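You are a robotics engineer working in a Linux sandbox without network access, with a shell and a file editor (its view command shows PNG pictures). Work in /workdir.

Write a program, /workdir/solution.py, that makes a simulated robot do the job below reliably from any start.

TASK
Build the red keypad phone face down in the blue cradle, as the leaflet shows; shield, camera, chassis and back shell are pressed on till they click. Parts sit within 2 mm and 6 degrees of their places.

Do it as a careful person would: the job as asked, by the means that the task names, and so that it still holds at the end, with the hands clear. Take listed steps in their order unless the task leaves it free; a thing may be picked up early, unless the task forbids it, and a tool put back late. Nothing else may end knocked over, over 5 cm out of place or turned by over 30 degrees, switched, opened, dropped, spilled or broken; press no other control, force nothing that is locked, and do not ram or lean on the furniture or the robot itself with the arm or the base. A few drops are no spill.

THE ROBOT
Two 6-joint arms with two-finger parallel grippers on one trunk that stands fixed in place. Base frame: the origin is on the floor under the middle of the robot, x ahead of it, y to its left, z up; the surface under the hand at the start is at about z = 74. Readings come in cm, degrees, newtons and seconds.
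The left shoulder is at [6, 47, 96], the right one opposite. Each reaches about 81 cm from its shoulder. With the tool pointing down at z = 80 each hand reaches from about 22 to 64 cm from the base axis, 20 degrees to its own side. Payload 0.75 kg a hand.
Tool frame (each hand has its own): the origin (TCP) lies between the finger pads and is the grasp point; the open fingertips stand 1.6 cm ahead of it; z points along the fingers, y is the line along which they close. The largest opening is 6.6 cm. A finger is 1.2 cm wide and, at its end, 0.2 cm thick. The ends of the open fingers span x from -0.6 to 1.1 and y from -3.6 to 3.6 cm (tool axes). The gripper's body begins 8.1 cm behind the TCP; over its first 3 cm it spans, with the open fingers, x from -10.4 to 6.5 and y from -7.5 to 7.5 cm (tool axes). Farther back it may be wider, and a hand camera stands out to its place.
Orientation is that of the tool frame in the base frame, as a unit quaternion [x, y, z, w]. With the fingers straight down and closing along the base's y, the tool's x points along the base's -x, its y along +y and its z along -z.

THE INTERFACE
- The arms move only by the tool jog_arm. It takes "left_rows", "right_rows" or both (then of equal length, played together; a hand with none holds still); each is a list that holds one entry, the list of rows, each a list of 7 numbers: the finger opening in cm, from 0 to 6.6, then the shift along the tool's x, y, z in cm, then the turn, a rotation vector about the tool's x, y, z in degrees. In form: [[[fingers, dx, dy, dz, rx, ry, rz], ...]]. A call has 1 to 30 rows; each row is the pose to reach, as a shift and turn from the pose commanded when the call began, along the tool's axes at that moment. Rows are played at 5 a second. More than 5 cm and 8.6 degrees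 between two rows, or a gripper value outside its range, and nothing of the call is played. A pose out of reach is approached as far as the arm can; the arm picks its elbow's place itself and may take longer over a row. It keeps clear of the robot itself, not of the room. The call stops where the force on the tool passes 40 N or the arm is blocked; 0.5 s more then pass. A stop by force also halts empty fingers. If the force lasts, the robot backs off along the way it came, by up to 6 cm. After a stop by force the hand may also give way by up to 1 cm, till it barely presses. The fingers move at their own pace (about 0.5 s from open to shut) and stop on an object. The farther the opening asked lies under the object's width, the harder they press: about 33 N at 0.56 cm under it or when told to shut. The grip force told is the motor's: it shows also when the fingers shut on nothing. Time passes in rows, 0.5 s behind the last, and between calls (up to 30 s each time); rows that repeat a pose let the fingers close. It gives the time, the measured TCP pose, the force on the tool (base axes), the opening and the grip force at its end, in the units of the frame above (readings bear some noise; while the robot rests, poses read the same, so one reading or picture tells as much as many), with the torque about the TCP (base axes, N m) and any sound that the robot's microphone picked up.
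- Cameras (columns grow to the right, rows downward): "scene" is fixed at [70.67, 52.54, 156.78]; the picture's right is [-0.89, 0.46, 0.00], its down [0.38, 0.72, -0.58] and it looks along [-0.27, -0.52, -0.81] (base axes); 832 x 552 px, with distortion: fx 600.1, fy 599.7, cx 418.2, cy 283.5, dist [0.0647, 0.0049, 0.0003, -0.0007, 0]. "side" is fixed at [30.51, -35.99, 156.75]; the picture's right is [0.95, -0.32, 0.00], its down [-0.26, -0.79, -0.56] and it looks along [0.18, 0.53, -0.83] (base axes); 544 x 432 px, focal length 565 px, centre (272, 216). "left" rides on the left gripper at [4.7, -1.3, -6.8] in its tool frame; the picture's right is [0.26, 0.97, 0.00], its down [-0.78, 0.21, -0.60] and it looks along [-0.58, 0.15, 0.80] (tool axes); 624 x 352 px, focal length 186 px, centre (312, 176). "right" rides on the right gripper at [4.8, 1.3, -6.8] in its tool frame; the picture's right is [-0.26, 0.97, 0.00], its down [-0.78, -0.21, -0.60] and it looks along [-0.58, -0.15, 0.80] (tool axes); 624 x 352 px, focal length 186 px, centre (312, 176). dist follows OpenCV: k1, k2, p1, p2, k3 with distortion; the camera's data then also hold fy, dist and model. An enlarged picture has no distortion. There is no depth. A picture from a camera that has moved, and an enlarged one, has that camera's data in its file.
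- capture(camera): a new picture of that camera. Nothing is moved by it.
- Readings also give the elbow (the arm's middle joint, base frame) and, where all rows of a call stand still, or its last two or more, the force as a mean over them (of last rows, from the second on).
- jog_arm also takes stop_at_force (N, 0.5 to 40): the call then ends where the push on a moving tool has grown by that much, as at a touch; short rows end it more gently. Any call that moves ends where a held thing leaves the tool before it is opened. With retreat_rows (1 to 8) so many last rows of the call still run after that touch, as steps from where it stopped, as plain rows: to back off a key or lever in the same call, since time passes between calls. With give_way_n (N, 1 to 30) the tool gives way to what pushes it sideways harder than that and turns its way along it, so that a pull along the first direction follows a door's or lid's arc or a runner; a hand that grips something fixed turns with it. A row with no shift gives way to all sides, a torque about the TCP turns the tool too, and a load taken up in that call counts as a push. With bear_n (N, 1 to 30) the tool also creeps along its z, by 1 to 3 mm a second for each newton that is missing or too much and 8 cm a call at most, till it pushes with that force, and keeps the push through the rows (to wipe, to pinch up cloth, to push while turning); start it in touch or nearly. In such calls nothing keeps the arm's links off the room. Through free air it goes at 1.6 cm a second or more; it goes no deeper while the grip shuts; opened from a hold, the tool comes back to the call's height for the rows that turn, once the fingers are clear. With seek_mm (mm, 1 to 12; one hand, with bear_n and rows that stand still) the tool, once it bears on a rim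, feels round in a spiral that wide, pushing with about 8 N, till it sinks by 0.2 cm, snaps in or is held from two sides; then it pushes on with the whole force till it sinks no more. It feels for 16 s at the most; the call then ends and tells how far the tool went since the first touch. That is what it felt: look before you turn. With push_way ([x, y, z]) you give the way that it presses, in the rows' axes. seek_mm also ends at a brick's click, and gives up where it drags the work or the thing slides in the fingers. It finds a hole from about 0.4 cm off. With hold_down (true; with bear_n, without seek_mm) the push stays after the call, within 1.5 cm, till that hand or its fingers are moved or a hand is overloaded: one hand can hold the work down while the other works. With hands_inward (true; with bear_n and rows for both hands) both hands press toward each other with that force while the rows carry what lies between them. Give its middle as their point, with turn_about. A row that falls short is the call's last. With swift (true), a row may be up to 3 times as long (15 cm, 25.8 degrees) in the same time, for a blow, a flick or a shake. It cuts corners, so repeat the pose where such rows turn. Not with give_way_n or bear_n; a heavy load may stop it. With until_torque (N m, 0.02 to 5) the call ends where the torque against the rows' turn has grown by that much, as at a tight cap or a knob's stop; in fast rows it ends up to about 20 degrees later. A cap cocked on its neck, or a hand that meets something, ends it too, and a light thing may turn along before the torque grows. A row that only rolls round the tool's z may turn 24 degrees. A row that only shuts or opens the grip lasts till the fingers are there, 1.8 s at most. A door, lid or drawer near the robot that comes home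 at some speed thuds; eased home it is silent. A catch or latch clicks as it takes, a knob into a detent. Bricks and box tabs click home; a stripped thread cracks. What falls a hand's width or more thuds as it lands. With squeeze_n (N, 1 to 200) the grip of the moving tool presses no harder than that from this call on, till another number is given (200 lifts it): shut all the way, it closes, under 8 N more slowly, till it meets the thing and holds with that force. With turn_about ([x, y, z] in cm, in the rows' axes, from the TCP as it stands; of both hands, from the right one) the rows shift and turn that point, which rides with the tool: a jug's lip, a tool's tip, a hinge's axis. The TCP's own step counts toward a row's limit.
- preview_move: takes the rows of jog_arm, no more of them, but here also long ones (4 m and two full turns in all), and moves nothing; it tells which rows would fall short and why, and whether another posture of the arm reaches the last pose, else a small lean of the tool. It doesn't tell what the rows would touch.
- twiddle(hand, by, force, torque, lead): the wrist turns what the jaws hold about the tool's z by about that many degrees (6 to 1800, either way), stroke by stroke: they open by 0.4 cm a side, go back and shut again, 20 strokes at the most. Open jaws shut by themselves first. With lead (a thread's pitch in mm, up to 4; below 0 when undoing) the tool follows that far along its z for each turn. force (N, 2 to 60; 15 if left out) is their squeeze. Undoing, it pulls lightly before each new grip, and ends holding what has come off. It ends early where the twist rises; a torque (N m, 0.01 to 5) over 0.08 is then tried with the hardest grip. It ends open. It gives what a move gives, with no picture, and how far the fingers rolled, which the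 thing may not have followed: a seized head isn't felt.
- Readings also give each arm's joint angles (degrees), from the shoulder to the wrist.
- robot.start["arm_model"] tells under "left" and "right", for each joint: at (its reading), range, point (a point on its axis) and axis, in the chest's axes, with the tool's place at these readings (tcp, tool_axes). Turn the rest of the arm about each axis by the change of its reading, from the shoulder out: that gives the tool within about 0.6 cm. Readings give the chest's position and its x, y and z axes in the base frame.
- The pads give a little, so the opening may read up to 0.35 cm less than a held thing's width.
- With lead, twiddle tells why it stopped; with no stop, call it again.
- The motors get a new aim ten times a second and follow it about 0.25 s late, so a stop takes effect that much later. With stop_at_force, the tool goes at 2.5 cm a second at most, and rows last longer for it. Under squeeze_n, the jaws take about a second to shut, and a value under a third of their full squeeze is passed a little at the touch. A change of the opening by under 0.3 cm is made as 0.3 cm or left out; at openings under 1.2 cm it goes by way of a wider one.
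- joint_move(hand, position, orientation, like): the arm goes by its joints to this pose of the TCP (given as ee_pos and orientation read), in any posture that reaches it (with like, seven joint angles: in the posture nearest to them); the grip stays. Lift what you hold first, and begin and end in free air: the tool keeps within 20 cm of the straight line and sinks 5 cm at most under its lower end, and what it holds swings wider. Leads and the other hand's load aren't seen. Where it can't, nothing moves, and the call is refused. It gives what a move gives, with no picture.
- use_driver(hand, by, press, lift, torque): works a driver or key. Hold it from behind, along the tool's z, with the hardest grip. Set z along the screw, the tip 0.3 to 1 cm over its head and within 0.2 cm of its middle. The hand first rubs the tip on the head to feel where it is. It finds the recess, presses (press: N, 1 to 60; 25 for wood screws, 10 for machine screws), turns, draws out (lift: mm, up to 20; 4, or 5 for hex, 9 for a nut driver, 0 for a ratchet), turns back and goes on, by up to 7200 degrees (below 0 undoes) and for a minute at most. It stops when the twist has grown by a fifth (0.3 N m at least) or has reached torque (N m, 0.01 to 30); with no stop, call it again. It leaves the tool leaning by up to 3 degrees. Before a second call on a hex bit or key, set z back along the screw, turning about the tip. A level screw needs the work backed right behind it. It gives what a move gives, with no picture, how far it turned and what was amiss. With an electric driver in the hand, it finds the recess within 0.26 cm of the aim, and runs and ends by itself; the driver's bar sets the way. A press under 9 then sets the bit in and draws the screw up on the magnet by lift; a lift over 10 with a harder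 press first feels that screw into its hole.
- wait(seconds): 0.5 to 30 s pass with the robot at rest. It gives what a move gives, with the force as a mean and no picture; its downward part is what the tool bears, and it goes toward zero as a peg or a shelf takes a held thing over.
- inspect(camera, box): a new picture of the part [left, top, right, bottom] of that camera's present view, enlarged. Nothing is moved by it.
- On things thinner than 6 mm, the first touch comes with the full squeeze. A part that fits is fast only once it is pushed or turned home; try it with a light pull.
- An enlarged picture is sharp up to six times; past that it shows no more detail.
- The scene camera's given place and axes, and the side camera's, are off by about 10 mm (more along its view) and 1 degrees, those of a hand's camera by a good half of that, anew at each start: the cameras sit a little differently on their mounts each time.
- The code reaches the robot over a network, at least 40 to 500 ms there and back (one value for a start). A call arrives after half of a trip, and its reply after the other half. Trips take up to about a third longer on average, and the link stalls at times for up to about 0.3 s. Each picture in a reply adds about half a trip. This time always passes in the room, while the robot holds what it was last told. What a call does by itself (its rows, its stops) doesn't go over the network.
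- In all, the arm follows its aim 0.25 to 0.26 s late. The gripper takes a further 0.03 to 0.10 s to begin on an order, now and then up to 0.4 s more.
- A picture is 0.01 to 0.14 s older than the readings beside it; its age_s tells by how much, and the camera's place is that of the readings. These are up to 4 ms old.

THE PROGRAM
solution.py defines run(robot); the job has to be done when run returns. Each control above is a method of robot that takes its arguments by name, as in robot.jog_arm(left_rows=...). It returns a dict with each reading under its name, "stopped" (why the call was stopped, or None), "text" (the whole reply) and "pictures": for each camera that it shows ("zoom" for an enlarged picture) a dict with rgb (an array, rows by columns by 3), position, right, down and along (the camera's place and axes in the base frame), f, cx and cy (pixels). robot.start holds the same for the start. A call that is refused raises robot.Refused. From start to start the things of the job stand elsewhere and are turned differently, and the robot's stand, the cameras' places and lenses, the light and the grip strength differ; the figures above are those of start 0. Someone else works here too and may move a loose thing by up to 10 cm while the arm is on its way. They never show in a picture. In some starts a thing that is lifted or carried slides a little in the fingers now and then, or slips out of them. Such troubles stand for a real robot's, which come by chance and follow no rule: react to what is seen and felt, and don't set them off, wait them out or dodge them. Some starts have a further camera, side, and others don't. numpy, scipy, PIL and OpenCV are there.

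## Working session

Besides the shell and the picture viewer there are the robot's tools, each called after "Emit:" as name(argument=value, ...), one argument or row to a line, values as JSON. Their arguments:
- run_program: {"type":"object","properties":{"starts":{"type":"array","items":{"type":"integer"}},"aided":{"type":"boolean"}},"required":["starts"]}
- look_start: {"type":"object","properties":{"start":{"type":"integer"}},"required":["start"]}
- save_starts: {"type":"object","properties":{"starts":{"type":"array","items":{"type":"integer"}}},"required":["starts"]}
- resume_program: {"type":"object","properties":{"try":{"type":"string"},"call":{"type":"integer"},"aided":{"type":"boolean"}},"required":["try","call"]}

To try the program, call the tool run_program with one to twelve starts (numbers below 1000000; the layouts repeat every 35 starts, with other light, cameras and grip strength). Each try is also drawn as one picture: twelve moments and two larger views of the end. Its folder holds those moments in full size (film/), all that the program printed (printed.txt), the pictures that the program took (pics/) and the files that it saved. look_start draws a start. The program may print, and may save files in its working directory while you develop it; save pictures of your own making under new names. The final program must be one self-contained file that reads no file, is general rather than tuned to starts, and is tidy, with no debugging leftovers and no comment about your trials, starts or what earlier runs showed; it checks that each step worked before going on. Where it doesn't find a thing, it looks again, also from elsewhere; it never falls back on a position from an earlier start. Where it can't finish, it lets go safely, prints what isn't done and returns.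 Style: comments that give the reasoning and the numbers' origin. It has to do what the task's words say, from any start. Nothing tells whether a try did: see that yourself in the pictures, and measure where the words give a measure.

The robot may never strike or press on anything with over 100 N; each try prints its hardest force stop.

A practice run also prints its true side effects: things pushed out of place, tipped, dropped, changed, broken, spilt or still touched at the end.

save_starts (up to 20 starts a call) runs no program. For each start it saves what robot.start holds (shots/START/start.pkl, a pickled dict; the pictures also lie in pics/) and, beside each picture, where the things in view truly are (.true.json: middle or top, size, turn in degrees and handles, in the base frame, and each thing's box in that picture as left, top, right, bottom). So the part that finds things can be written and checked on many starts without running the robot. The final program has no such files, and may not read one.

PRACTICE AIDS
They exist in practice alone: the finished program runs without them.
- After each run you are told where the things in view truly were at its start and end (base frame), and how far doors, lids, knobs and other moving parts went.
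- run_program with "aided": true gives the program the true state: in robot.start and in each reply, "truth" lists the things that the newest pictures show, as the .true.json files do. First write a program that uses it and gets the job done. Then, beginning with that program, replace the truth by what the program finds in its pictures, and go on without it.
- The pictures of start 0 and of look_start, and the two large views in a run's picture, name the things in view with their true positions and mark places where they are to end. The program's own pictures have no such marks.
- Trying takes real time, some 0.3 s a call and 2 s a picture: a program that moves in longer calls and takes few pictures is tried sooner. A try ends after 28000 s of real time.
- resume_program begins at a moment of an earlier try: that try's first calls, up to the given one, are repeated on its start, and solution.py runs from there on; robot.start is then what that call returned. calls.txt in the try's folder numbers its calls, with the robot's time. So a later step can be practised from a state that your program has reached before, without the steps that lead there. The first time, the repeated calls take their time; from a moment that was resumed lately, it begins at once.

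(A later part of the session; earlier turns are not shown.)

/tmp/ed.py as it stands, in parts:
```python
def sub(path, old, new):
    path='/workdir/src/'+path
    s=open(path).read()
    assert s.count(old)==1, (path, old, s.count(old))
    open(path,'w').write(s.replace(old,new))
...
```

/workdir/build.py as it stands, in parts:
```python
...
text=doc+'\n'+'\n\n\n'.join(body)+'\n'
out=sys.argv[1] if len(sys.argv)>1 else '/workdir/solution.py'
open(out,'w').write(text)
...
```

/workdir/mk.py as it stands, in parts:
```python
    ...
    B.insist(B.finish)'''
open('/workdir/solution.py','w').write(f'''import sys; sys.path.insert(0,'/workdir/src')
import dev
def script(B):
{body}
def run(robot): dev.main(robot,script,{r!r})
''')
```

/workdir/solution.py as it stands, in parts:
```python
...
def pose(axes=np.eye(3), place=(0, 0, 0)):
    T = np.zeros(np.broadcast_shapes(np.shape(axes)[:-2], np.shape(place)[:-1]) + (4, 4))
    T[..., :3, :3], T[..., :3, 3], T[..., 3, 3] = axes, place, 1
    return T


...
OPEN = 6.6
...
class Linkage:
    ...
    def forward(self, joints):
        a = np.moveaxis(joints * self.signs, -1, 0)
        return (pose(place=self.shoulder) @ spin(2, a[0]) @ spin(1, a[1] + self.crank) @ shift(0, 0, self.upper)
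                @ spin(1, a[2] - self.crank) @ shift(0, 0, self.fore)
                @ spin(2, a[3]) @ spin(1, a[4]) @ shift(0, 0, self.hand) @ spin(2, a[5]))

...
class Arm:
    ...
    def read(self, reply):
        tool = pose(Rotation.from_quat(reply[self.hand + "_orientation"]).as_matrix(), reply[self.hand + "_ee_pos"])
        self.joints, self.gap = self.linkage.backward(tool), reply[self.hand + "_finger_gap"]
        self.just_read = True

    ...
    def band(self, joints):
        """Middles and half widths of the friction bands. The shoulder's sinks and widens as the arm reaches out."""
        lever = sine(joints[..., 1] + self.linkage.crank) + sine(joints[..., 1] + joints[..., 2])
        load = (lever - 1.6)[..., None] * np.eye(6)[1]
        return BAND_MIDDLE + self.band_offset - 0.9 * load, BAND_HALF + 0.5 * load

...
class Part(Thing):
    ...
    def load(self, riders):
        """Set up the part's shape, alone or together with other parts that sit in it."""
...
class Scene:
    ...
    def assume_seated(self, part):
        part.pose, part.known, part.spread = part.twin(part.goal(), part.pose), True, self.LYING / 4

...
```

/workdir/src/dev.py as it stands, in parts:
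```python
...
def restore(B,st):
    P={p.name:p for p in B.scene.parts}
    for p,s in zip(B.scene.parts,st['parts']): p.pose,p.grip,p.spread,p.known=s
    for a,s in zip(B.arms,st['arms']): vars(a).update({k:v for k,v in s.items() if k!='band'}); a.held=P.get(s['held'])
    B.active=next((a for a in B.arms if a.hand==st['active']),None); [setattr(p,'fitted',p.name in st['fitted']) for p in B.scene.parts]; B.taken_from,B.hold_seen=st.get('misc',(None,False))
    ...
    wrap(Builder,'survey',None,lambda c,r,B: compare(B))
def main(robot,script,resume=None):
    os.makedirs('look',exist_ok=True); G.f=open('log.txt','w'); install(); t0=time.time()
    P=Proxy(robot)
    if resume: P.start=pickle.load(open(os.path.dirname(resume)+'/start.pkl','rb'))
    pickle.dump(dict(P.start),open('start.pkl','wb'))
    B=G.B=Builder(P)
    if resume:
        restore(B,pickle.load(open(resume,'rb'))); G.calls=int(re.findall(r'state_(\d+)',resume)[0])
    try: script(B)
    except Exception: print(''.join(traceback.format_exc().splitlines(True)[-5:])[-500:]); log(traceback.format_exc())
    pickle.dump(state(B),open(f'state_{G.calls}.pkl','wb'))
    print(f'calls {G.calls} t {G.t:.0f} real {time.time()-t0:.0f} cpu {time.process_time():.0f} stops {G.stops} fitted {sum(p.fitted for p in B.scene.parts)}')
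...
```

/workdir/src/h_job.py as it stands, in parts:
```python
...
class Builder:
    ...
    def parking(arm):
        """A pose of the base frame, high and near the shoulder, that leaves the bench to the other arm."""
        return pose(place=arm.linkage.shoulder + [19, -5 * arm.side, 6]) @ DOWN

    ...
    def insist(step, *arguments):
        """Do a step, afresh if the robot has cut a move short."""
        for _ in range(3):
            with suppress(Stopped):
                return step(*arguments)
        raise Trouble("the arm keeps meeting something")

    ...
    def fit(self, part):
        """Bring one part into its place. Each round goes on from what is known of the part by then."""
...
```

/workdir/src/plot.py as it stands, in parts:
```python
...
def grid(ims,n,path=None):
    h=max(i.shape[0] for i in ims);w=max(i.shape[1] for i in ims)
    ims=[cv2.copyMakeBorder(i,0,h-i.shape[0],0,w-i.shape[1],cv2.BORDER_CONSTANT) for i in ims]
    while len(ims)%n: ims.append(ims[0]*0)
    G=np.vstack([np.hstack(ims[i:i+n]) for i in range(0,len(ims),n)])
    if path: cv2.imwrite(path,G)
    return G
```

```bash
cd /workdir && for r in runs/04[14]_start*; do echo -n "${r#runs/} "; sed -n '/===== battery/,$p' $r/log.txt | grep -a -E "PICK (battery|shell)|PUT (battery|shell)" | sed -E 's/.*PICK (.)[a-z]+ \([^)]*\) (.)[a-z]+ lean([0-9]+) camlow[A-Za-z]+ room([-0-9.]+) tip \[ *([-0-9.]+) .*/\1:\2 L\3 x\5/; s/.*PUT .* (True|False) room([-0-9.]+)/>\1\2;/' | tr '\n' ' ' | sed 's/True/S/g; s/False/d/g'; echo; done
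```

```text
041_start100 b:r L16 x-0. >S8.2; s:r L20 x-0.59 >S10.3; 
041_start103 b:r L36 x-2.01 >S5.4; s:r L32 x-2.88 >S4.5; 
041_start108 b:r L16 x-0. >S4.6; s:r L20 x-0.59 >S8.3; 
041_start44 b:r L4 x-0.76 >d5.9; b:l L12 x-2.28 >S14.2; s:r L16 x-0.67 >d18.1; s:l L20 x-3.74 >S18.6; 
041_start47 b:r L32 x-2.04 >S5.2; s:r L32 x-2.88 >S8.4; 
041_start48 b:r L32 x-2.04 >S6.0; s:r L32 x-2.11 >S5.8; 
041_start52 b:r L40 x-1.99 >S5.7; s:r L32 x-3.65 >S6.8; 
041_start61 b:r L16 x-0. >S5.6; s:r L24 x-1.33 >S7.8; 
041_start66 b:r L20 x-0. >S7.6; s:r L24 x-1.33 >S7.4; 
041_start90 b:r L16 x-2.23 >S6.2; s:r L20 x-1.36 >S10.4; 
041_start92 b:r L32 x-2.04 >S5.7; s:r L24 x-5.2 >S6.7; s:l L24 x-0.55 s:l L20 x-2.91 >S8.9; 
041_start97 b:r L24 x-0. >d21.1; b:l L12 x-2.28 >S20.2; s:r L32 x-5.13 >S5.6; 
044_start110 b:r L12 x-0. >d12.6; b:l L16 x-2.23 >S14.2; s:r L16 x0.1 >d15.9; >d14.2; s:l L20 x-0.59 >S14.9; 
044_start115 b:r L8 x0. >d32.7; b:r L28 x-0. >S5.8; s:r L36 x-5.1 >S4.2; 
044_start116 b:r L12 x0. >d24.8; b:l L12 x0. >S20.8; s:r L36 x-5.1 >S4.7; 
044_start119 b:r L16 x-0. >S7.1; s:r L24 x-0.55 >S8.1; 
044_start124 b:r L16 x-2.23 >d26.4; b:l L28 x0. >S17.6; s:r L20 x0.13 s:r L12 x-3.02 >d20.7; s:l L24 x-2.94 >S20.7; 
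044_start125 b:r L16 x-2.23 >S7.0; s:r L20 x-1.36 >S10.2; 
044_start128 b:r L8 x-0. >d19.5; b:l L4 x0. >S9.0; s:r L40 x-5.15 >S3.8; 
044_start135 b:r L16 x-0. >S7.3; s:r L20 x-0.59 >S9.7; 
044_start140 b:l L28 x0. >S27.6; s:r L16 x0.1 s:r L16 x-2.22 >d16.0; s:l L8 x0.08 s:l L4 x-0.82 >S17.2; 
044_start142 b:l L36 x0. >S26.5; s:r L16 x-0.67 >d9.9; s:l L8 x-0.08 >S14.2; 
044_start143 b:r L16 x-2.23 >S8.0; s:r L20 x-0.59 >S9.0; 
044_start144 b:l L32 x0. >S27.9; s:r L16 x-1.45 >d14.4; s:l L8 x0.08 >S21.9; 
```

```bash
cd /workdir && ls runs/045_start2808/pics | awk -F_ '$1>=690 && $1<=760' | grep png | tr '\n' ' '; python3 - <<'EOF'
import cv2,glob,sys
sys.path.insert(0,'src')
from plot import grid
ims=[cv2.putText(cv2.imread(glob.glob(f'runs/045_start2808/pics/{n}_*.png')[0]),str(n),(4,16),0,.55,(0,255,255)) for n in (710,711,712,713,715,716)  if glob.glob(f'runs/045_start2808/pics/{n}_*.png')]
grid(ims,2,'v/a.png')
EOF
```

```text
690_left.png 691_zoom.png 703_left.png 704_zoom.png 711_left.png 712_zoom.png 713_zoom.png 714_zoom.png 716_left.png 717_zoom.png 718_zoom.png 719_zoom.png 720_zoom.png 722_left.png 723_zoom.png 724_zoom.png 725_zoom.png 726_zoom.png 728_left.png 729_zoom.png 730_zoom.png 733_left.png 734_zoom.png 735_zoom.png 736_zoom.png 738_left.png 739_zoom.png 741_left.png 742_zoom.png 743_zoom.png 744_zoom.png 746_left.png 747_zoom.png 749_left.png 750_zoom.png 751_zoom.png 752_zoom.png 753_zoom.png 755_left.png 756_zoom.png 757_zoom.png 758_zoom.png 760_left.png 
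```

View /workdir/v/a.png

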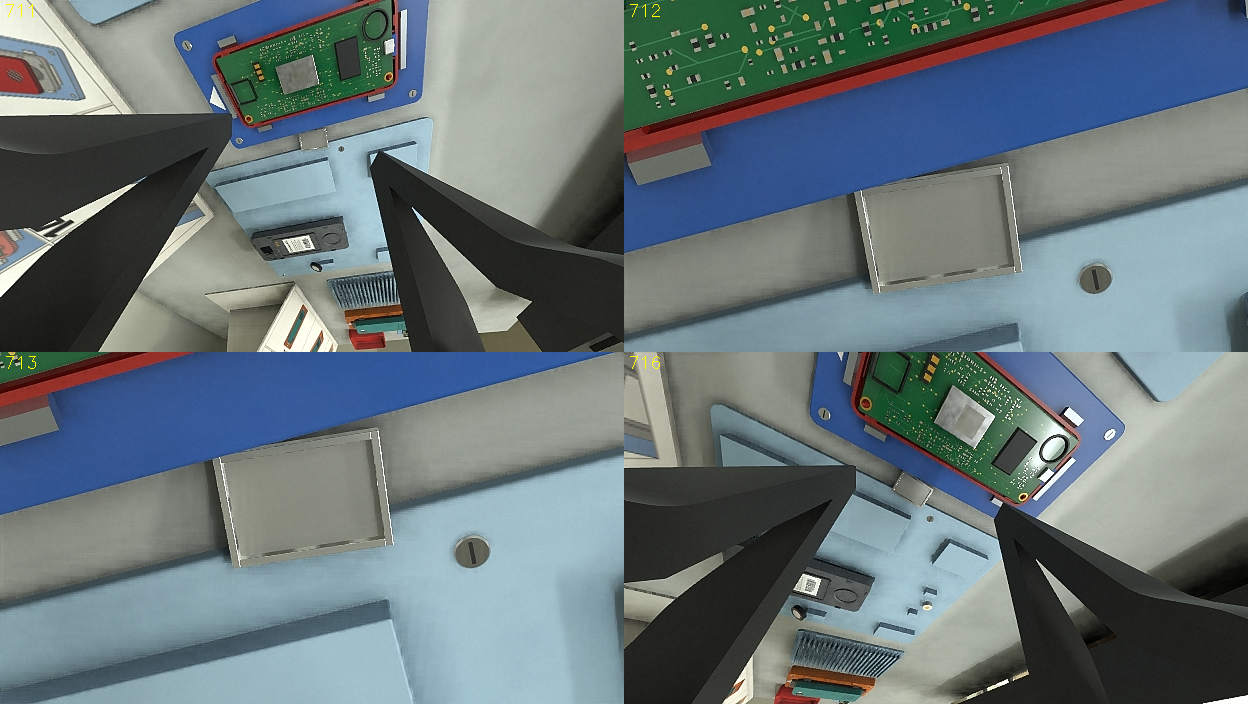

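Emit:
save_starts(
  starts=[2808,2107],
)

```text
shots/2808: start.pkl, pics/000_scene.true.json, pics/000_right.true.json, pics/000_left.true.json, pics/000_side.true.json
shots/2107: start.pkl, pics/000_scene.true.json, pics/000_right.true.json, pics/000_left.true.json, pics/000_side.true.json
```

```bash
cd /workdir && sed -n 130,218p src/a_geometry.py
```

```text
class Solid:
    """A convex body between two polygons with matching corners (anticlockwise seen from above)."""

    def __init__(self, low, high, paint, flat=False, trust=1.0):
        low, high = np.asarray(low, float), np.asarray(high, float)
        n = len(low)
        self.paint, self.flat, self.trust = paint, flat, trust
        self.corners = np.vstack([low, high])
        self.middle = self.corners.mean(0)
        self.radius = length(self.corners - self.middle).max()
        ring = np.arange(n)
        after, before = (ring + 1) % n, (ring - 1) % n
        sides = unit(np.cross(high[after] - low, high - low[after]))
        ends = [unit(np.cross(p - p.mean(0), p[after] - p.mean(0)).sum(0)) for p in (low, high)]
        self.normals = np.vstack([sides, *ends])
        spots = np.vstack([(low + high[after]) / 2, low.mean(0), high.mean(0)])
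        self.normals *= np.sign(np.sum(self.normals * (spots - self.middle), 1))[:, None]
        self.offsets = (self.corners @ self.normals.T).max(0)
        # An edge is two corners and its two faces; a flat marking has only its upper outline.
        self.edges = np.c_[ring + n, after + n, ring, np.full(n, n + 1)]
        if not flat:
            self.edges = np.vstack([self.edges, np.c_[ring, after, ring, np.full(n, n)],
                                    np.c_[ring, ring + n, ring, before]])

    def pierce(self, origin, rays):
        """For rays from one point: how far each goes till it enters (inf if it misses), and through which face."""
        rate = rays @ self.normals.T
        with np.errstate(divide="ignore", invalid="ignore"):
            reach = (self.offsets - self.normals @ origin) / rate
        entries = np.where(rate < 0, reach, -np.inf)
        face = entries.argmax(1)
        entry = entries[np.arange(len(rays)), face]
        leave = np.where(rate >= 0, reach, np.inf).min(1)
        return np.where((entry < leave) & (entry > 0), entry, np.inf), face

    def moved(self, T):
        return Solid(*np.split(carry(T, self.corners), 2), self.paint, self.flat, self.trust)


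def oblong(x, y, long, wide, corner=0.0):
    """The outline of a rectangle with its middle at x, y and, if wanted, round corners."""
    outline = []
    for k, (sx, sy) in enumerate(((1, 1), (-1, 1), (-1, -1), (1, -1))):
        for a in np.radians(90 * k + (np.linspace(0, 90, 6) if corner else np.zeros(1))):
            outline.append([x + sx * (long / 2 - corner) + corner * np.cos(a),
                            y + sy * (wide / 2 - corner) + corner * np.sin(a)])
    return np.array(outline)


def circle(x, y, across):
    a = np.arange(20) * np.pi / 10
    # Corners 0.8 % beyond the circle put the polygon's sides on it on average.
    return np.c_[x + across * 0.504 * np.cos(a), y + across * 0.504 * np.sin(a)]


def around(corners, step):
    """Points along a closed outline, no farther apart than a step."""
    sides = zip(corners, np.roll(corners, 1, 0))
    return np.vstack([np.linspace(a, b, int(length(b - a) / step) + 1, False) for a, b in sides])


def prism(outline, bottom, top, paint, upper=None, **more):
    upper = outline if upper is None else upper
    return Solid(np.c_[outline, np.full(len(outline), bottom)], np.c_[upper, np.full(len(upper), top)], paint, **more)


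def marking(outline, height, paint, **more):
    return prism(outline, height, height + 0.003, paint, flat=True, **more)


class Thing:
    """Solids that move together; pose is in the frame of the scene, which is the cradle's."""

    def __init__(self, name, solids, at=None):
        self.name, self.solids = name, solids
        self.pose = np.eye(4) if at is None else at
        self.corners = np.vstack([s.corners for s in solids])
        self.low, self.high = self.corners.min(0), self.corners.max(0)
        self.middle, self.size = (self.low + self.high) / 2, self.high - self.low
        self.middles = np.array([s.middle for s in solids])
        self.radii = np.array([s.radius for s in solids])
        self.ends = np.vstack([s.corners[s.edges[:, :2]] for s in solids])
        self.edge_normals = np.vstack([s.normals[s.edges[:, 2:]] for s in solids])
        self.edge_solid = np.concatenate([np.full(len(s.edges), k) for k, s in enumerate(solids)])
        # Facets of a round wall meet at 18 degrees: such edges show only as the outline.
        self.smooth = np.sum(self.edge_normals[:, 0] * self.edge_normals[:, 1], 1) > 0.9

    def centre(self):
        return carry(self.pose, self.middle)
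```

```bash
cd /workdir && sed -n 650,664p runs/045_start2808/calls.txt; ./py - <<'EOF'
from ed import *
sub('dev.py',"def main(robot,script,resume=None):","def main(robot,script,resume=None,start=None):")
sub('dev.py',"    pickle.dump(dict(P.start),open('start.pkl','wb'))\n","    if start: P.start=pickle.load(open(start,'rb'))\n    pickle.dump(dict(P.start),open('start.pkl','wb'))\n")
sub('dev.py',"    if resume:\n        restore(","    if start:\n        r=robot.wait(seconds=0.5)\n        for a in B.arms: a.read(r); a.command=a.linkage.forward(a.joints+a.band(a.joints)[0])\n    if resume:\n        restore(")
EOF
cat src/ed.py
cat > mkr.py <<'EOF'
# usage: mkr.py START LAST_FITTED part,part [views] -> dev stub for resuming a self-contained try (no saved state)
import sys
s,last,names=sys.argv[1],sys.argv[2],sys.argv[3].split(',')
extra=sys.argv[4] if len(sys.argv)>4 else 'pass'
open('/workdir/solution.py','w').write(f'''import sys; sys.path.insert(0,'/workdir/src')
import dev
from h_job import *
def script(B):
    S=B.scene; P={{p.name:p for p in S.parts}}; k=S.parts.index(P[{last!r}])
    for p in S.parts[:k+1]: S.assume_seated(p); p.fitted=True; B.arms[0].snaps+=p.clicks
    for a in B.arms: a.opening=OPEN; B.insist(a.jump,B.parking(a))
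    for a in B.arms[::-1]:
        B.insist(B.find_bench,a)
        for p in sorted(S.parts,key=lambda p:-p.size[0]*p.size[1]):
            if not p.known and p.pose[1,3]*a.side>0 and p.name!={names[0]!r}: B.insist(B.hunt,p,False)
    {extra}
    for p in S.parts:
        if p.name in {names}: B.fit(p); p.fitted=True
    B.insist(B.finish)
def run(robot): dev.main(robot,script,start='/workdir/shots/{s}/start.pkl')
''')
EOF
python3 mkr.py 2808 board shield "P['shield'].pose=shift(0,4,3); [B.sight(P['shield'],vector(1.1,5.8,.4)+DICE.normal(0,2,3)*[1,1,0],d,3) for d in (17,14,17,15,17,15)]; return"; cat solution.py
```

```text
650 722.6 s jog_arm
651 724.4 s wait
652 726.0 s jog_arm
653 726.1 s capture
654 726.2 s inspect
655 730.2 s jog_arm
656 731.3 s jog_arm
657 732.4 s wait
658 734.4 s jog_arm
659 735.2 s joint_move
660 736.5 s jog_arm
661 736.6 s capture
662 737.0 s inspect
663 737.6 s inspect
664 738.1 s inspect
def sub(path, old, new):
    path='/workdir/src/'+path
    s=open(path).read()
    assert s.count(old)==1, (path, old, s.count(old))
    open(path,'w').write(s.replace(old,new))
def between(path, a, b, new):
    path='/workdir/src/'+path
    s=open(path).read(); i=s.index(a); j=s.index(b,i) if b else len(s)
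    open(path,'w').write(s[:i]+new+s[j:])
import sys; sys.path.insert(0,'/workdir/src')
import dev
from h_job import *
def script(B):
    S=B.scene; P={p.name:p for p in S.parts}; k=S.parts.index(P['board'])
    for p in S.parts[:k+1]: S.assume_seated(p); p.fitted=True; B.arms[0].snaps+=p.clicks
    for a in B.arms: a.opening=OPEN; B.insist(a.jump,B.parking(a))
    for a in B.arms[::-1]:
        B.insist(B.find_bench,a)
        for p in sorted(S.parts,key=lambda p:-p.size[0]*p.size[1]):
            if not p.known and p.pose[1,3]*a.side>0 and p.name!='shield': B.insist(B.hunt,p,False)
    P['shield'].pose=shift(0,4,3); [B.sight(P['shield'],vector(1.1,5.8,.4)+DICE.normal(0,2,3)*[1,1,0],d,3) for d in (17,14,17,15,17,15)]; return
    for p in S.parts:
        if p.name in ['shield']: B.fit(p); p.fitted=True
    B.insist(B.finish)
def run(robot): dev.main(robot,script,start='/workdir/shots/2808/start.pkl')
```

Emit:
resume_program(
  try="045_start2808",
  call=659,
)

```text
start 2808: the program ran to its end; ended at 846 s after 85 calls; force stops 0; side effects: none; picture: runs/047_start2808/film.png
truly, at the start (base frame, cm): front housing middle [53.0, 17.0, 75.6], turned -90.0 degrees; display module middle [40.5, 33.8, 75.3], turned -90.0 degrees; rubber keypad middle [40.5, 17.0, 75.4], turned -90.0 degrees; earpiece capsule middle [42.5, 27.2, 74.6], turned -96.0 degrees; blue microphone middle [40.1, -12.6, 74.6], turned -79.0 degrees; green main board middle [53.0, -3.0, 75.3], turned -90.0 degrees; brass buzzer motor middle [44.9, -4.7, 74.6], turned -75.0 degrees; round loudspeaker middle [52.8, 33.9, 75.0], turned -92.0 degrees; white torch lamp middle [39.5, 25.5, 74.7], turned -82.0 degrees; yellow battery middle [40.5, -17.2, 75.4],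 turned -90.0 degrees; processor shield middle [41.5, -6.1, 75.0], turned -91.0 degrees; camera module middle [50.4, -20.3, 75.1], turned -87.0 degrees; grey chassis middle [53.0, 26.0, 75.7], turned -90.0 degrees; red back shell middle [53.0, -12.0, 75.5], turned -90.0 degrees; stage clip middle [40.3, -31.0, 75.8], turned -90.0 degrees; microscope column middle [57.0, -29.8, 83.3], turned -90.0 degrees
truly, at the end (base frame, cm): front housing middle [46.5, 7.0, 75.9], turned -90.0 degrees; display module middle [48.5, 7.0, 75.8], turned -90.0 degrees; rubber keypad middle [43.6, 7.0, 75.7], turned -90.0 degrees; blue microphone middle [40.8, 7.0, 75.8], turned -90.0 degrees; green main board middle [46.5, 7.0, 76.2], turned -90.0 degrees; brass buzzer motor middle [44.9, -4.7, 74.6], turned -75.0 degrees; round loudspeaker middle [52.8, 33.9, 75.0], turned -92.0 degrees; white torch lamp middle [39.5, 25.5, 74.7], turned -82.0 degrees; yellow battery middle [40.5, -17.2, 75.4], turned -90.0 degrees; processor shield middle [47.6, 12.8, 74.4], turned 175.0 degrees; grey chassis middle [53.0, 26.0, 75.7], turned -90.0 degrees; red back shell middle [53.0, -12.0, 75.5], turned -90.0 degrees; keypad phone leaflet middle [71.2, -2.0, 87.3], turned -92.0 degrees; stage clip middle [40.3, -36.5, 75.8], turned -90.0 degrees; stage plate middle [40.5, -45.0, 74.9], turned -90.0 degrees; stage clip middle [40.3, -31.0, 75.8], turned -90.0 degrees
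calls 84 t 844 real 174 cpu 39 stops [] fitted 6
```

```bash
cd /workdir; sed -E 's/ +/ /g' runs/047_start2808/log.txt | tail -n 45 | cut -c1-210
```

```text
[53 814] find loudspeaker True (6.27 26.92 0.82 h-0.5 t26.5)
[53 814] hunt lamp
[55 818] fit#38 l agr0.71 inn [ 0.04 -0.02 -0.03 -0.23 0.04 -0.09] 
[56 818] resting lamp [-6.9 18.61 0.43] 3.86(-6.97 18.61 0.40 h-40.9 t0.0) 3.86(-6.97 18.61 0.40 h48.2 t0.0) 3.24(-6.97 18.59 0.93 h0.0 t180.0)
[56 818] fit#40 l agr0.74 inn [-0. 0.01 0.01 0. 0.01 -0.01] 
[56 818] fit#41 l agr0.74 inn [-0. 0. 0.01 0. 0.01 -0.01] 
[56 818] find lamp True (-6.97 18.59 0.40 h0.0 t0.0)
[58 822] fit#42 l agr0.74 inn [-0. -0. 0.04 -0.2 0.42 -0.05] 
[59 822] resting shield [-4.29 1.3 2.19] 0.10(-3.71 2.26 3.01 h87.9 t90.0) 0.10(-3.71 2.26 3.01 h-92.0 t90.0) 0.02(-4.33 1.46 2.11 h139.8 t0.0)
[60 822] resting shield [ 8.64 3.42 -0.08] 0.20(8.30 3.16 0.90 h-1.5 t90.0) 0.16(8.29 3.60 1.30 h88.5 t90.0) 0.14(8.20 3.39 1.23 h166.6 t73.7)
[61 822] resting shield [14.69 9.28 -0.06] 0.04(15.01 10.28 0.00 h-4.6 t0.0) -0.02(14.01 8.86 1.30 h-90.5 t90.0) -0.04(14.04 9.03 1.30 h87.8 t90.0)
[61 822] find shield False (0.00 4.00 3.00 h0.0 t0.0)
[63 826] fit#46 l agr0.74 inn [-0.02 0.04 -0.02 -0.09 0.02 0.06] 
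[64 826] resting shield [14.61 11.29 -0.05] 0.41(14.30 10.31 1.30 h-92.6 t90.0) 0.40(13.92 10.40 0.90 h179.9 t90.0) 0.36(14.83 10.18 0.36 h90.0 t180.0)
[65 826] resting shield [0.14 1.51 2.02] -0.42(0.37 0.64 3.35 h148.1 t90.0) -0.46(0.55 1.53 3.08 h-162.1 t54.8) -0.48(1.09 2.28 3.42 h-122.1 t90.0)
[66 826] resting shield [8.39 3.74 0.02] 0.13(8.95 4.15 1.30 h-55.4 t90.0) 0.09(8.90 4.09 0.90 h-144.1 t90.0) 0.09(9.14 3.41 0.00 h-169.7 t0.0)
[66 826] find shield False (0.00 4.00 3.00 h0.0 t0.0)
[68 830] fit#50 l agr0.75 inn [ 0.01 0. 0.02 -0.14 -0.09 0.1 ] 
[69 830] resting shield [-4.55 0.97 2.11] 0.61(-4.32 0.76 2.35 h174.9 t6.8) 0.59(-4.89 1.34 2.12 h-91.6 t0.0) 0.58(-4.44 0.92 2.33 h-3.5 t10.5)
[69 830] fit#52 l agr0.66 inn [ 0.01 -0.02 0. 0.01 0.06 0.03] 
[69 830] fit#53 l agr0.67 inn [ 0. -0.02 0. 0. 0.04 0.03] 
[69 830] fit#54 l agr0.69 inn [-0. -0.02 -0. -0. 0.04 0.03] 
[69 830] ORIENT shield (-4.41 0.98 2.25 h178.2 t14.5) -> (-4.38 1.04 2.59 h-76.1 t165.5)
[69 830] find shield True (-4.38 1.04 2.59 h-76.1 t165.5)
[71 835] fit#55 l agr0.72 inn [ 0. 0.01 -0.01 -0. 0.08 0.04] 
[72 835] resting shield [-4.42 1. 2.4 ] 0.30(-4.84 1.39 2.13 h-91.6 t0.0) 0.22(-4.35 1.44 2.13 h139.3 t0.0) 0.16(-5.02 1.40 2.49 h0.0 t180.0)
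[72 835] fit#57 l agr0.67 inn [-0.03 0. 0. 0. -0.06 0.04] 
[72 835] fit#58 l agr0.67 inn [-0.02 -0. 0.01 0.02 -0.05 0.03] 
[72 835] fit#59 l agr0.69 inn [-0.02 -0. 0.01 0.03 -0.04 0.02] 
[72 835] ORIENT shield (-4.90 1.37 2.13 h-91.1 t0.1) -> (-4.90 1.37 2.49 h-109.7 t179.9)
[72 835] fit#60 l agr0.70 inn [-0.02 0. 0. 0.01 -0.06 0.04] 
[72 835] fit#61 l agr0.71 inn [-0.02 -0. 0.01 0.02 -0.05 0.03] 
[72 835] find shield True (-4.41 1.09 2.53 h177.7 t167.7)
[74 840] fit#62 l agr0.67 inn [-0. -0.02 0.17 -0.18 -0.16 -0.04] 
[75 840] resting shield [-4.47 1.05 2.29] -0.42(-4.70 0.60 3.55 h79.6 t79.8) -0.48(-5.04 1.38 3.43 h-164.4 t90.0) -0.48(-5.04 1.35 3.43 h17.5 t90.0)
[76 840] resting shield [3.04 5.68 0.02] 0.71(3.44 5.50 0.00 h89.3 t0.0) 0.65(2.83 5.51 0.00 h-91.3 t0.0) 0.63(2.09 5.45 0.95 h-106.3 t21.5)
[77 840] resting shield [9.96 2.39 0.01] 0.28(9.01 2.53 0.90 h179.9 t90.0) 0.28(9.01 2.41 0.90 h-0.1 t90.0) 0.16(9.91 2.49 0.36 h-176.4 t180.0)
[78 840] resting shield [ -1.67 -11.86 0.72] -0.77(-2.30 -11.90 1.82 h-165.8 t76.6) -0.87(-1.81 -11.26 1.64 h0.0 t90.0) -0.88(-1.45 -11.87 1.64 h179.9 t90.0)
[78 840] find shield False (-4.44 1.05 2.47 h179.7 t167.6)
[80 844] fit#67 l agr0.78 inn [-0.06 0.01 -0.01 -0.12 -0.05 0.03] housi0.76 board0.81
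[81 844] resting shield [-4.47 1.05 2.29] -0.40(-4.00 0.42 3.54 h177.7 t77.1) -0.43(-4.12 0.75 3.43 h44.1 t90.0) -0.44(-4.39 1.01 3.43 h-137.1 t90.0)
[82 844] resting shield [ 2.78 5.65 -0.01] 0.42(1.99 5.70 0.90 h75.3 t90.0) 0.41(2.20 5.51 0.36 h93.6 t180.0) 0.41(2.20 5.51 0.36 h0.0 t180.0)
[83 844] resting shield [0.36 6.17 0. ] 0.62(0.55 5.76 1.30 h174.3 t90.0) 0.47(0.56 6.12 1.30 h-5.9 t90.0) 0.40(0.21 5.39 1.15 h-32.2 t35.7)
[84 844] resting shield [-10.8 -5.75 0. ] 0.00(-11.25 -7.04 0.00 h74.0 t0.0) 0.00(-11.64 -6.23 0.00 h-134.2 t0.0) -0.15(-10.79 -6.44 1.10 h36.2 t71.6)
[84 844] find shield False (-4.44 1.05 2.47 h179.7 t167.6)
```

```bash
cd /workdir && cat src/sheet.py; python3 src/sheet.py 047_start2808 42 46 50 54 61 62 67
```

```text
import sys,cv2; sys.path.insert(0,'/workdir/src')
from plot import grid
import glob,numpy as np
d=glob.glob(f'/workdir/runs/{sys.argv[1]}')[0]; half=[a for a in sys.argv[2:] if a in('z','w')]
ims=[cv2.imread(f'{d}/look/{int(n):03}.jpg') for n in sys.argv[2:] if n not in('z','w')]
if half: ims=[cv2.putText(i[:,-624:].copy() if half[0]=='z' else i[:,:624].copy(),n,(4,40),0,.55,(0,255,255)) for i,n in zip(ims,[a for a in sys.argv[2:] if a not in half])]
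grid(ims,2 if half else 1,'/workdir/v/a.png')
```

View /workdir/v/a.png

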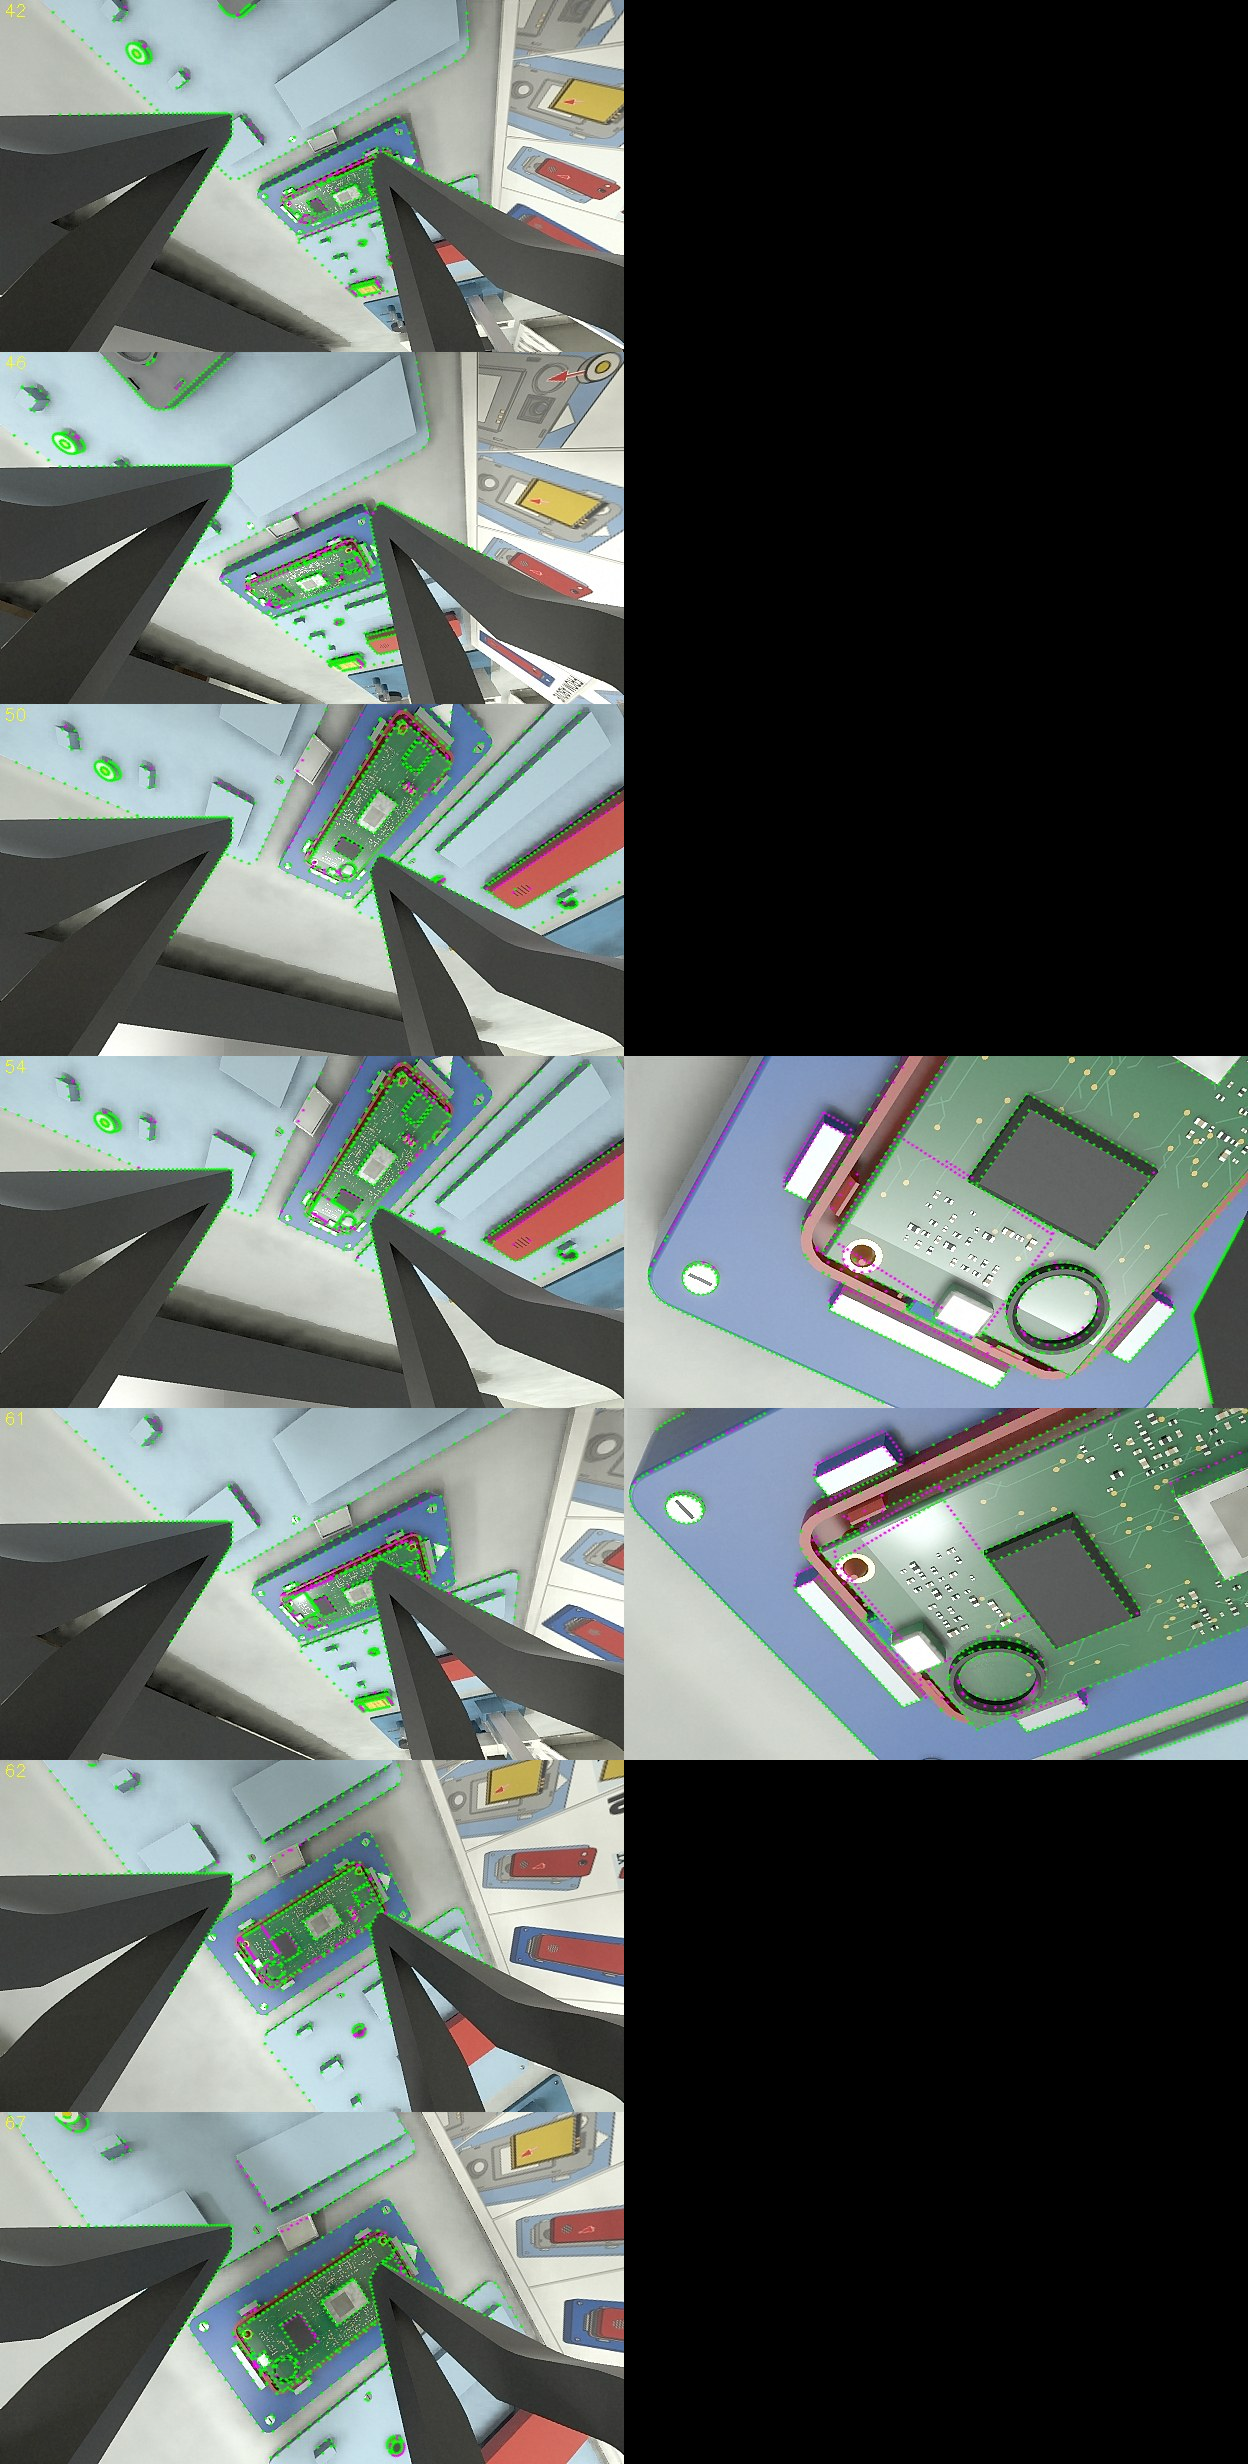

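```bash
cd /workdir && ls runs/047_start2808/look | tr '\n' ' ' | tail -c 900; echo; cat runs/045_start2808/pics/711_left.json; echo; ls runs/045_start2808/pics/*.png | wc -l; cat src/plot.py | head -30; sed -n 1,130p src/a_geometry.py
```

```text
kl 005.jpg 005.pkl 006.jpg 006.pkl 007.jpg 007.pkl 008r.pkl 009r.pkl 010.jpg 010.pkl 011.jpg 011.pkl 012.jpg 012.pkl 013r.pkl 014.jpg 014.pkl 015.jpg 015.pkl 016.jpg 016.pkl 017.jpg 017.pkl 018r.pkl 019.jpg 019.pkl 020.jpg 020.pkl 021.jpg 021.pkl 022.jpg 022.pkl 023r.pkl 024.jpg 024.pkl 025.jpg 025.pkl 026.jpg 026.pkl 027.jpg 027.pkl 028.jpg 028.pkl 029r.pkl 030r.pkl 031.jpg 031.pkl 032.jpg 032.pkl 033.jpg 033.pkl 034r.pkl 035.jpg 035.pkl 036.jpg 036.pkl 037.jpg 037.pkl 038.jpg 038.pkl 039r.pkl 040.jpg 040.pkl 041.jpg 041.pkl 042.jpg 042.pkl 043r.pkl 044r.pkl 045r.pkl 046.jpg 046.pkl 047r.pkl 048r.pkl 049r.pkl 050.jpg 050.pkl 051r.pkl 052.jpg 052.pkl 053.jpg 053.pkl 054.jpg 054.pkl 055.jpg 055.pkl 056r.pkl 057.jpg 057.pkl 058.jpg 058.pkl 059.jpg 059.pkl 060.jpg 060.pkl 061.jpg 061.pkl 062.jpg 062.pkl 063r.pkl 064r.pkl 065r.pkl 066r.pkl 067.jpg 067.pkl 068r.pkl 069r.pkl 070r.pkl 071r.pkl 
{"position": [45.71, 4.25, 91.25], "right": [-0.9651, 0.261, -0.0226], "down": [0.1936, 0.7683, 0.61], "along": [0.1766, 0.5844, -0.792], "f": 186.1, "cx": 312.0, "cy": 176.0, "age_s": 0.025}
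369
import cv2,numpy as np
COL=[(255,0,0),(0,140,0),(0,0,255),(200,0,200),(0,150,200),(120,120,0),(0,0,0),(128,128,128)]*4
def panel(curves,title='',W=420,H=300,dots=True):
    im=np.full((H,W,3),255,np.uint8)
    X=np.concatenate([np.asarray(c[0],float) for c in curves]);Y=np.concatenate([np.asarray(c[1],float) for c in curves])
    x0,x1,y0,y1=np.nanmin(X),np.nanmax(X)+1e-9,np.nanmin(Y),np.nanmax(Y)+1e-9
    f=lambda x,y:(int(45+(x-x0)/(x1-x0)*(W-55)),int(H-20-(y-y0)/(y1-y0)*(H-40)))
    def ticks(a,b):
        s=10**np.floor(np.log10((b-a)/3)); s*=[m for m in (1,2,5,10) if (b-a)/(s*m)<=8][0]
        return np.arange(np.ceil(a/s)*s,b,s)
    for t in ticks(x0,x1): cv2.line(im,f(t,y0),f(t,y1),(225,225,225)); cv2.putText(im,f'{t:.3g}',(f(t,y0)[0]-8,H-5),0,0.35,(0,0,0))
    for t in ticks(y0,y1): cv2.line(im,f(x0,t),f(x1,t),(225,225,225)); cv2.putText(im,f'{t:.3g}',(2,f(x0,t)[1]+3),0,0.35,(0,0,0))
    for c,col in zip(curves,COL):
        P=[f(x,y) for x,y in zip(c[0],c[1])]
        if len(c)<3: cv2.polylines(im,[np.array(P)],False,col,1,cv2.LINE_AA)
        if dots:
            for p in P: cv2.circle(im,p,2,col,-1)
    cv2.putText(im,title,(50,14),0,0.5,(0,0,0)); return im
def grid(ims,n,path=None):
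    h=max(i.shape[0] for i in ims);w=max(i.shape[1] for i in ims)
    ims=[cv2.copyMakeBorder(i,0,h-i.shape[0],0,w-i.shape[1],cv2.BORDER_CONSTANT) for i in ims]
    while len(ims)%n: ims.append(ims[0]*0)
    G=np.vstack([np.hstack(ims[i:i+n]) for i in range(0,len(ims),n)])
    if path: cv2.imwrite(path,G)
    return G
from contextlib import suppress

import cv2
import numpy as np
from scipy.spatial import ConvexHull
from scipy.spatial.transform import Rotation

# ---------------------------------------------------------------- geometry
# Lengths are in cm and angles in degrees. Poses are 4 x 4 matrices; most helpers also take stacks of them.

UP = np.array([0.0, 0.0, 1.0])
DICE = np.random.default_rng(0)


class Trouble(Exception):
    """A step can't be done; the text says why."""


class Stopped(Exception):
    """A step has been cut short: the hand has met something, or a part has slipped in it."""


def pose(axes=np.eye(3), place=(0, 0, 0)):
    T = np.zeros(np.broadcast_shapes(np.shape(axes)[:-2], np.shape(place)[:-1]) + (4, 4))
    T[..., :3, :3], T[..., :3, 3], T[..., 3, 3] = axes, place, 1
    return T


def vector(x, y, z):
    return np.stack(np.broadcast_arrays(x, y, z), -1).astype(float)


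def shift(x, y, z):
    return pose(place=vector(x, y, z))


def spin(axis, degrees):
    """A turn about the x, y or z axis (0, 1, 2)."""
    T = pose(place=np.zeros(np.shape(degrees) + (3,)))
    i, j = (axis + 1) % 3, (axis + 2) % 3
    T[..., i, i] = T[..., j, j] = np.cos(np.radians(degrees))
    T[..., j, i] = np.sin(np.radians(degrees))
    T[..., i, j] = -T[..., j, i]
    return T


def inverse(T):
    back = np.swapaxes(T[..., :3, :3], -1, -2)
    return pose(back, -np.einsum("...ij,...j->...i", back, T[..., :3, 3]))


def carry(T, points):
    """One point, or all of a list of points, taken through each pose."""
    points = np.asarray(points, float)
    moved = points @ np.swapaxes(T[..., :3, :3], -1, -2)
    return moved + (T[..., :3, 3] if points.ndim == 1 else T[..., None, :3, 3])


def turn(vectors):
    """The rotation matrices of rotation vectors."""
    vectors = np.asarray(vectors, float)
    return Rotation.from_rotvec(vectors.reshape(-1, 3), degrees=True).as_matrix().reshape(vectors.shape + (3,))


def turn_vector(R):
    return Rotation.from_matrix(R.reshape(-1, 3, 3)).as_rotvec(degrees=True).reshape(R.shape[:-1])


def nudged(T, step, about=None):
    """T shifted by step[:3] and turned by step[3:] about a point (its origin if none), in outer axes."""
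    step = np.asarray(step, float)
    about = T[..., :3, 3] if about is None else about
    R = turn(step[..., 3:])
    return pose(R @ T[..., :3, :3], about + np.einsum("...ij,...j->...i", R, T[..., :3, 3] - about) + step[..., :3])


def difference(T, base):
    """The step that nudges base into T."""
    turning = turn_vector(T[..., :3, :3] @ np.swapaxes(base[..., :3, :3], -1, -2))
    return np.concatenate([T[..., :3, 3] - base[..., :3, 3], turning], -1)


def spread(*deviations):
    """The covariance of independent errors."""
    return np.diag(np.square(np.hstack(deviations).astype(float)))


def lattice(*axes):
    """All combinations of the values, one to a row."""
    return np.stack(np.meshgrid(*axes, indexing="ij"), -1).reshape(-1, len(axes))


def climb(score, middle, covariance, rounds=6, draws=300):
    """Find a high point of score by drawing candidates and narrowing down on the best tenth each round."""
    for _ in range(rounds):
        trials = DICE.multivariate_normal(middle, covariance, draws, method="eigh")
        trials[0] = middle
        values = score(trials)
        best = np.argsort(-values)[:draws // 10]
        middle = trials[best[:draws // 30]].mean(0)
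        covariance = 0.1 * covariance + np.cov(trials[best].T)
    return trials[best[0]], values[best[0]]


def length(v):
    return np.linalg.norm(v, axis=-1)


def unit(v):
    v = np.asarray(v, float)
    return v / np.maximum(length(v), 1e-12)[..., None]


def sine(degrees):
    return np.sin(np.radians(degrees))


def angle(a, b):
    return np.degrees(np.arccos(np.clip(np.sum(unit(a) * unit(b), -1), -1, 1)))


def heading(T):
    return np.degrees(np.arctan2(T[..., 1, 0] - T[..., 0, 1], T[..., 0, 0] + T[..., 1, 1]))


def tilt(T):
    return angle(T[..., :3, 2], UP)


class Solid:
```

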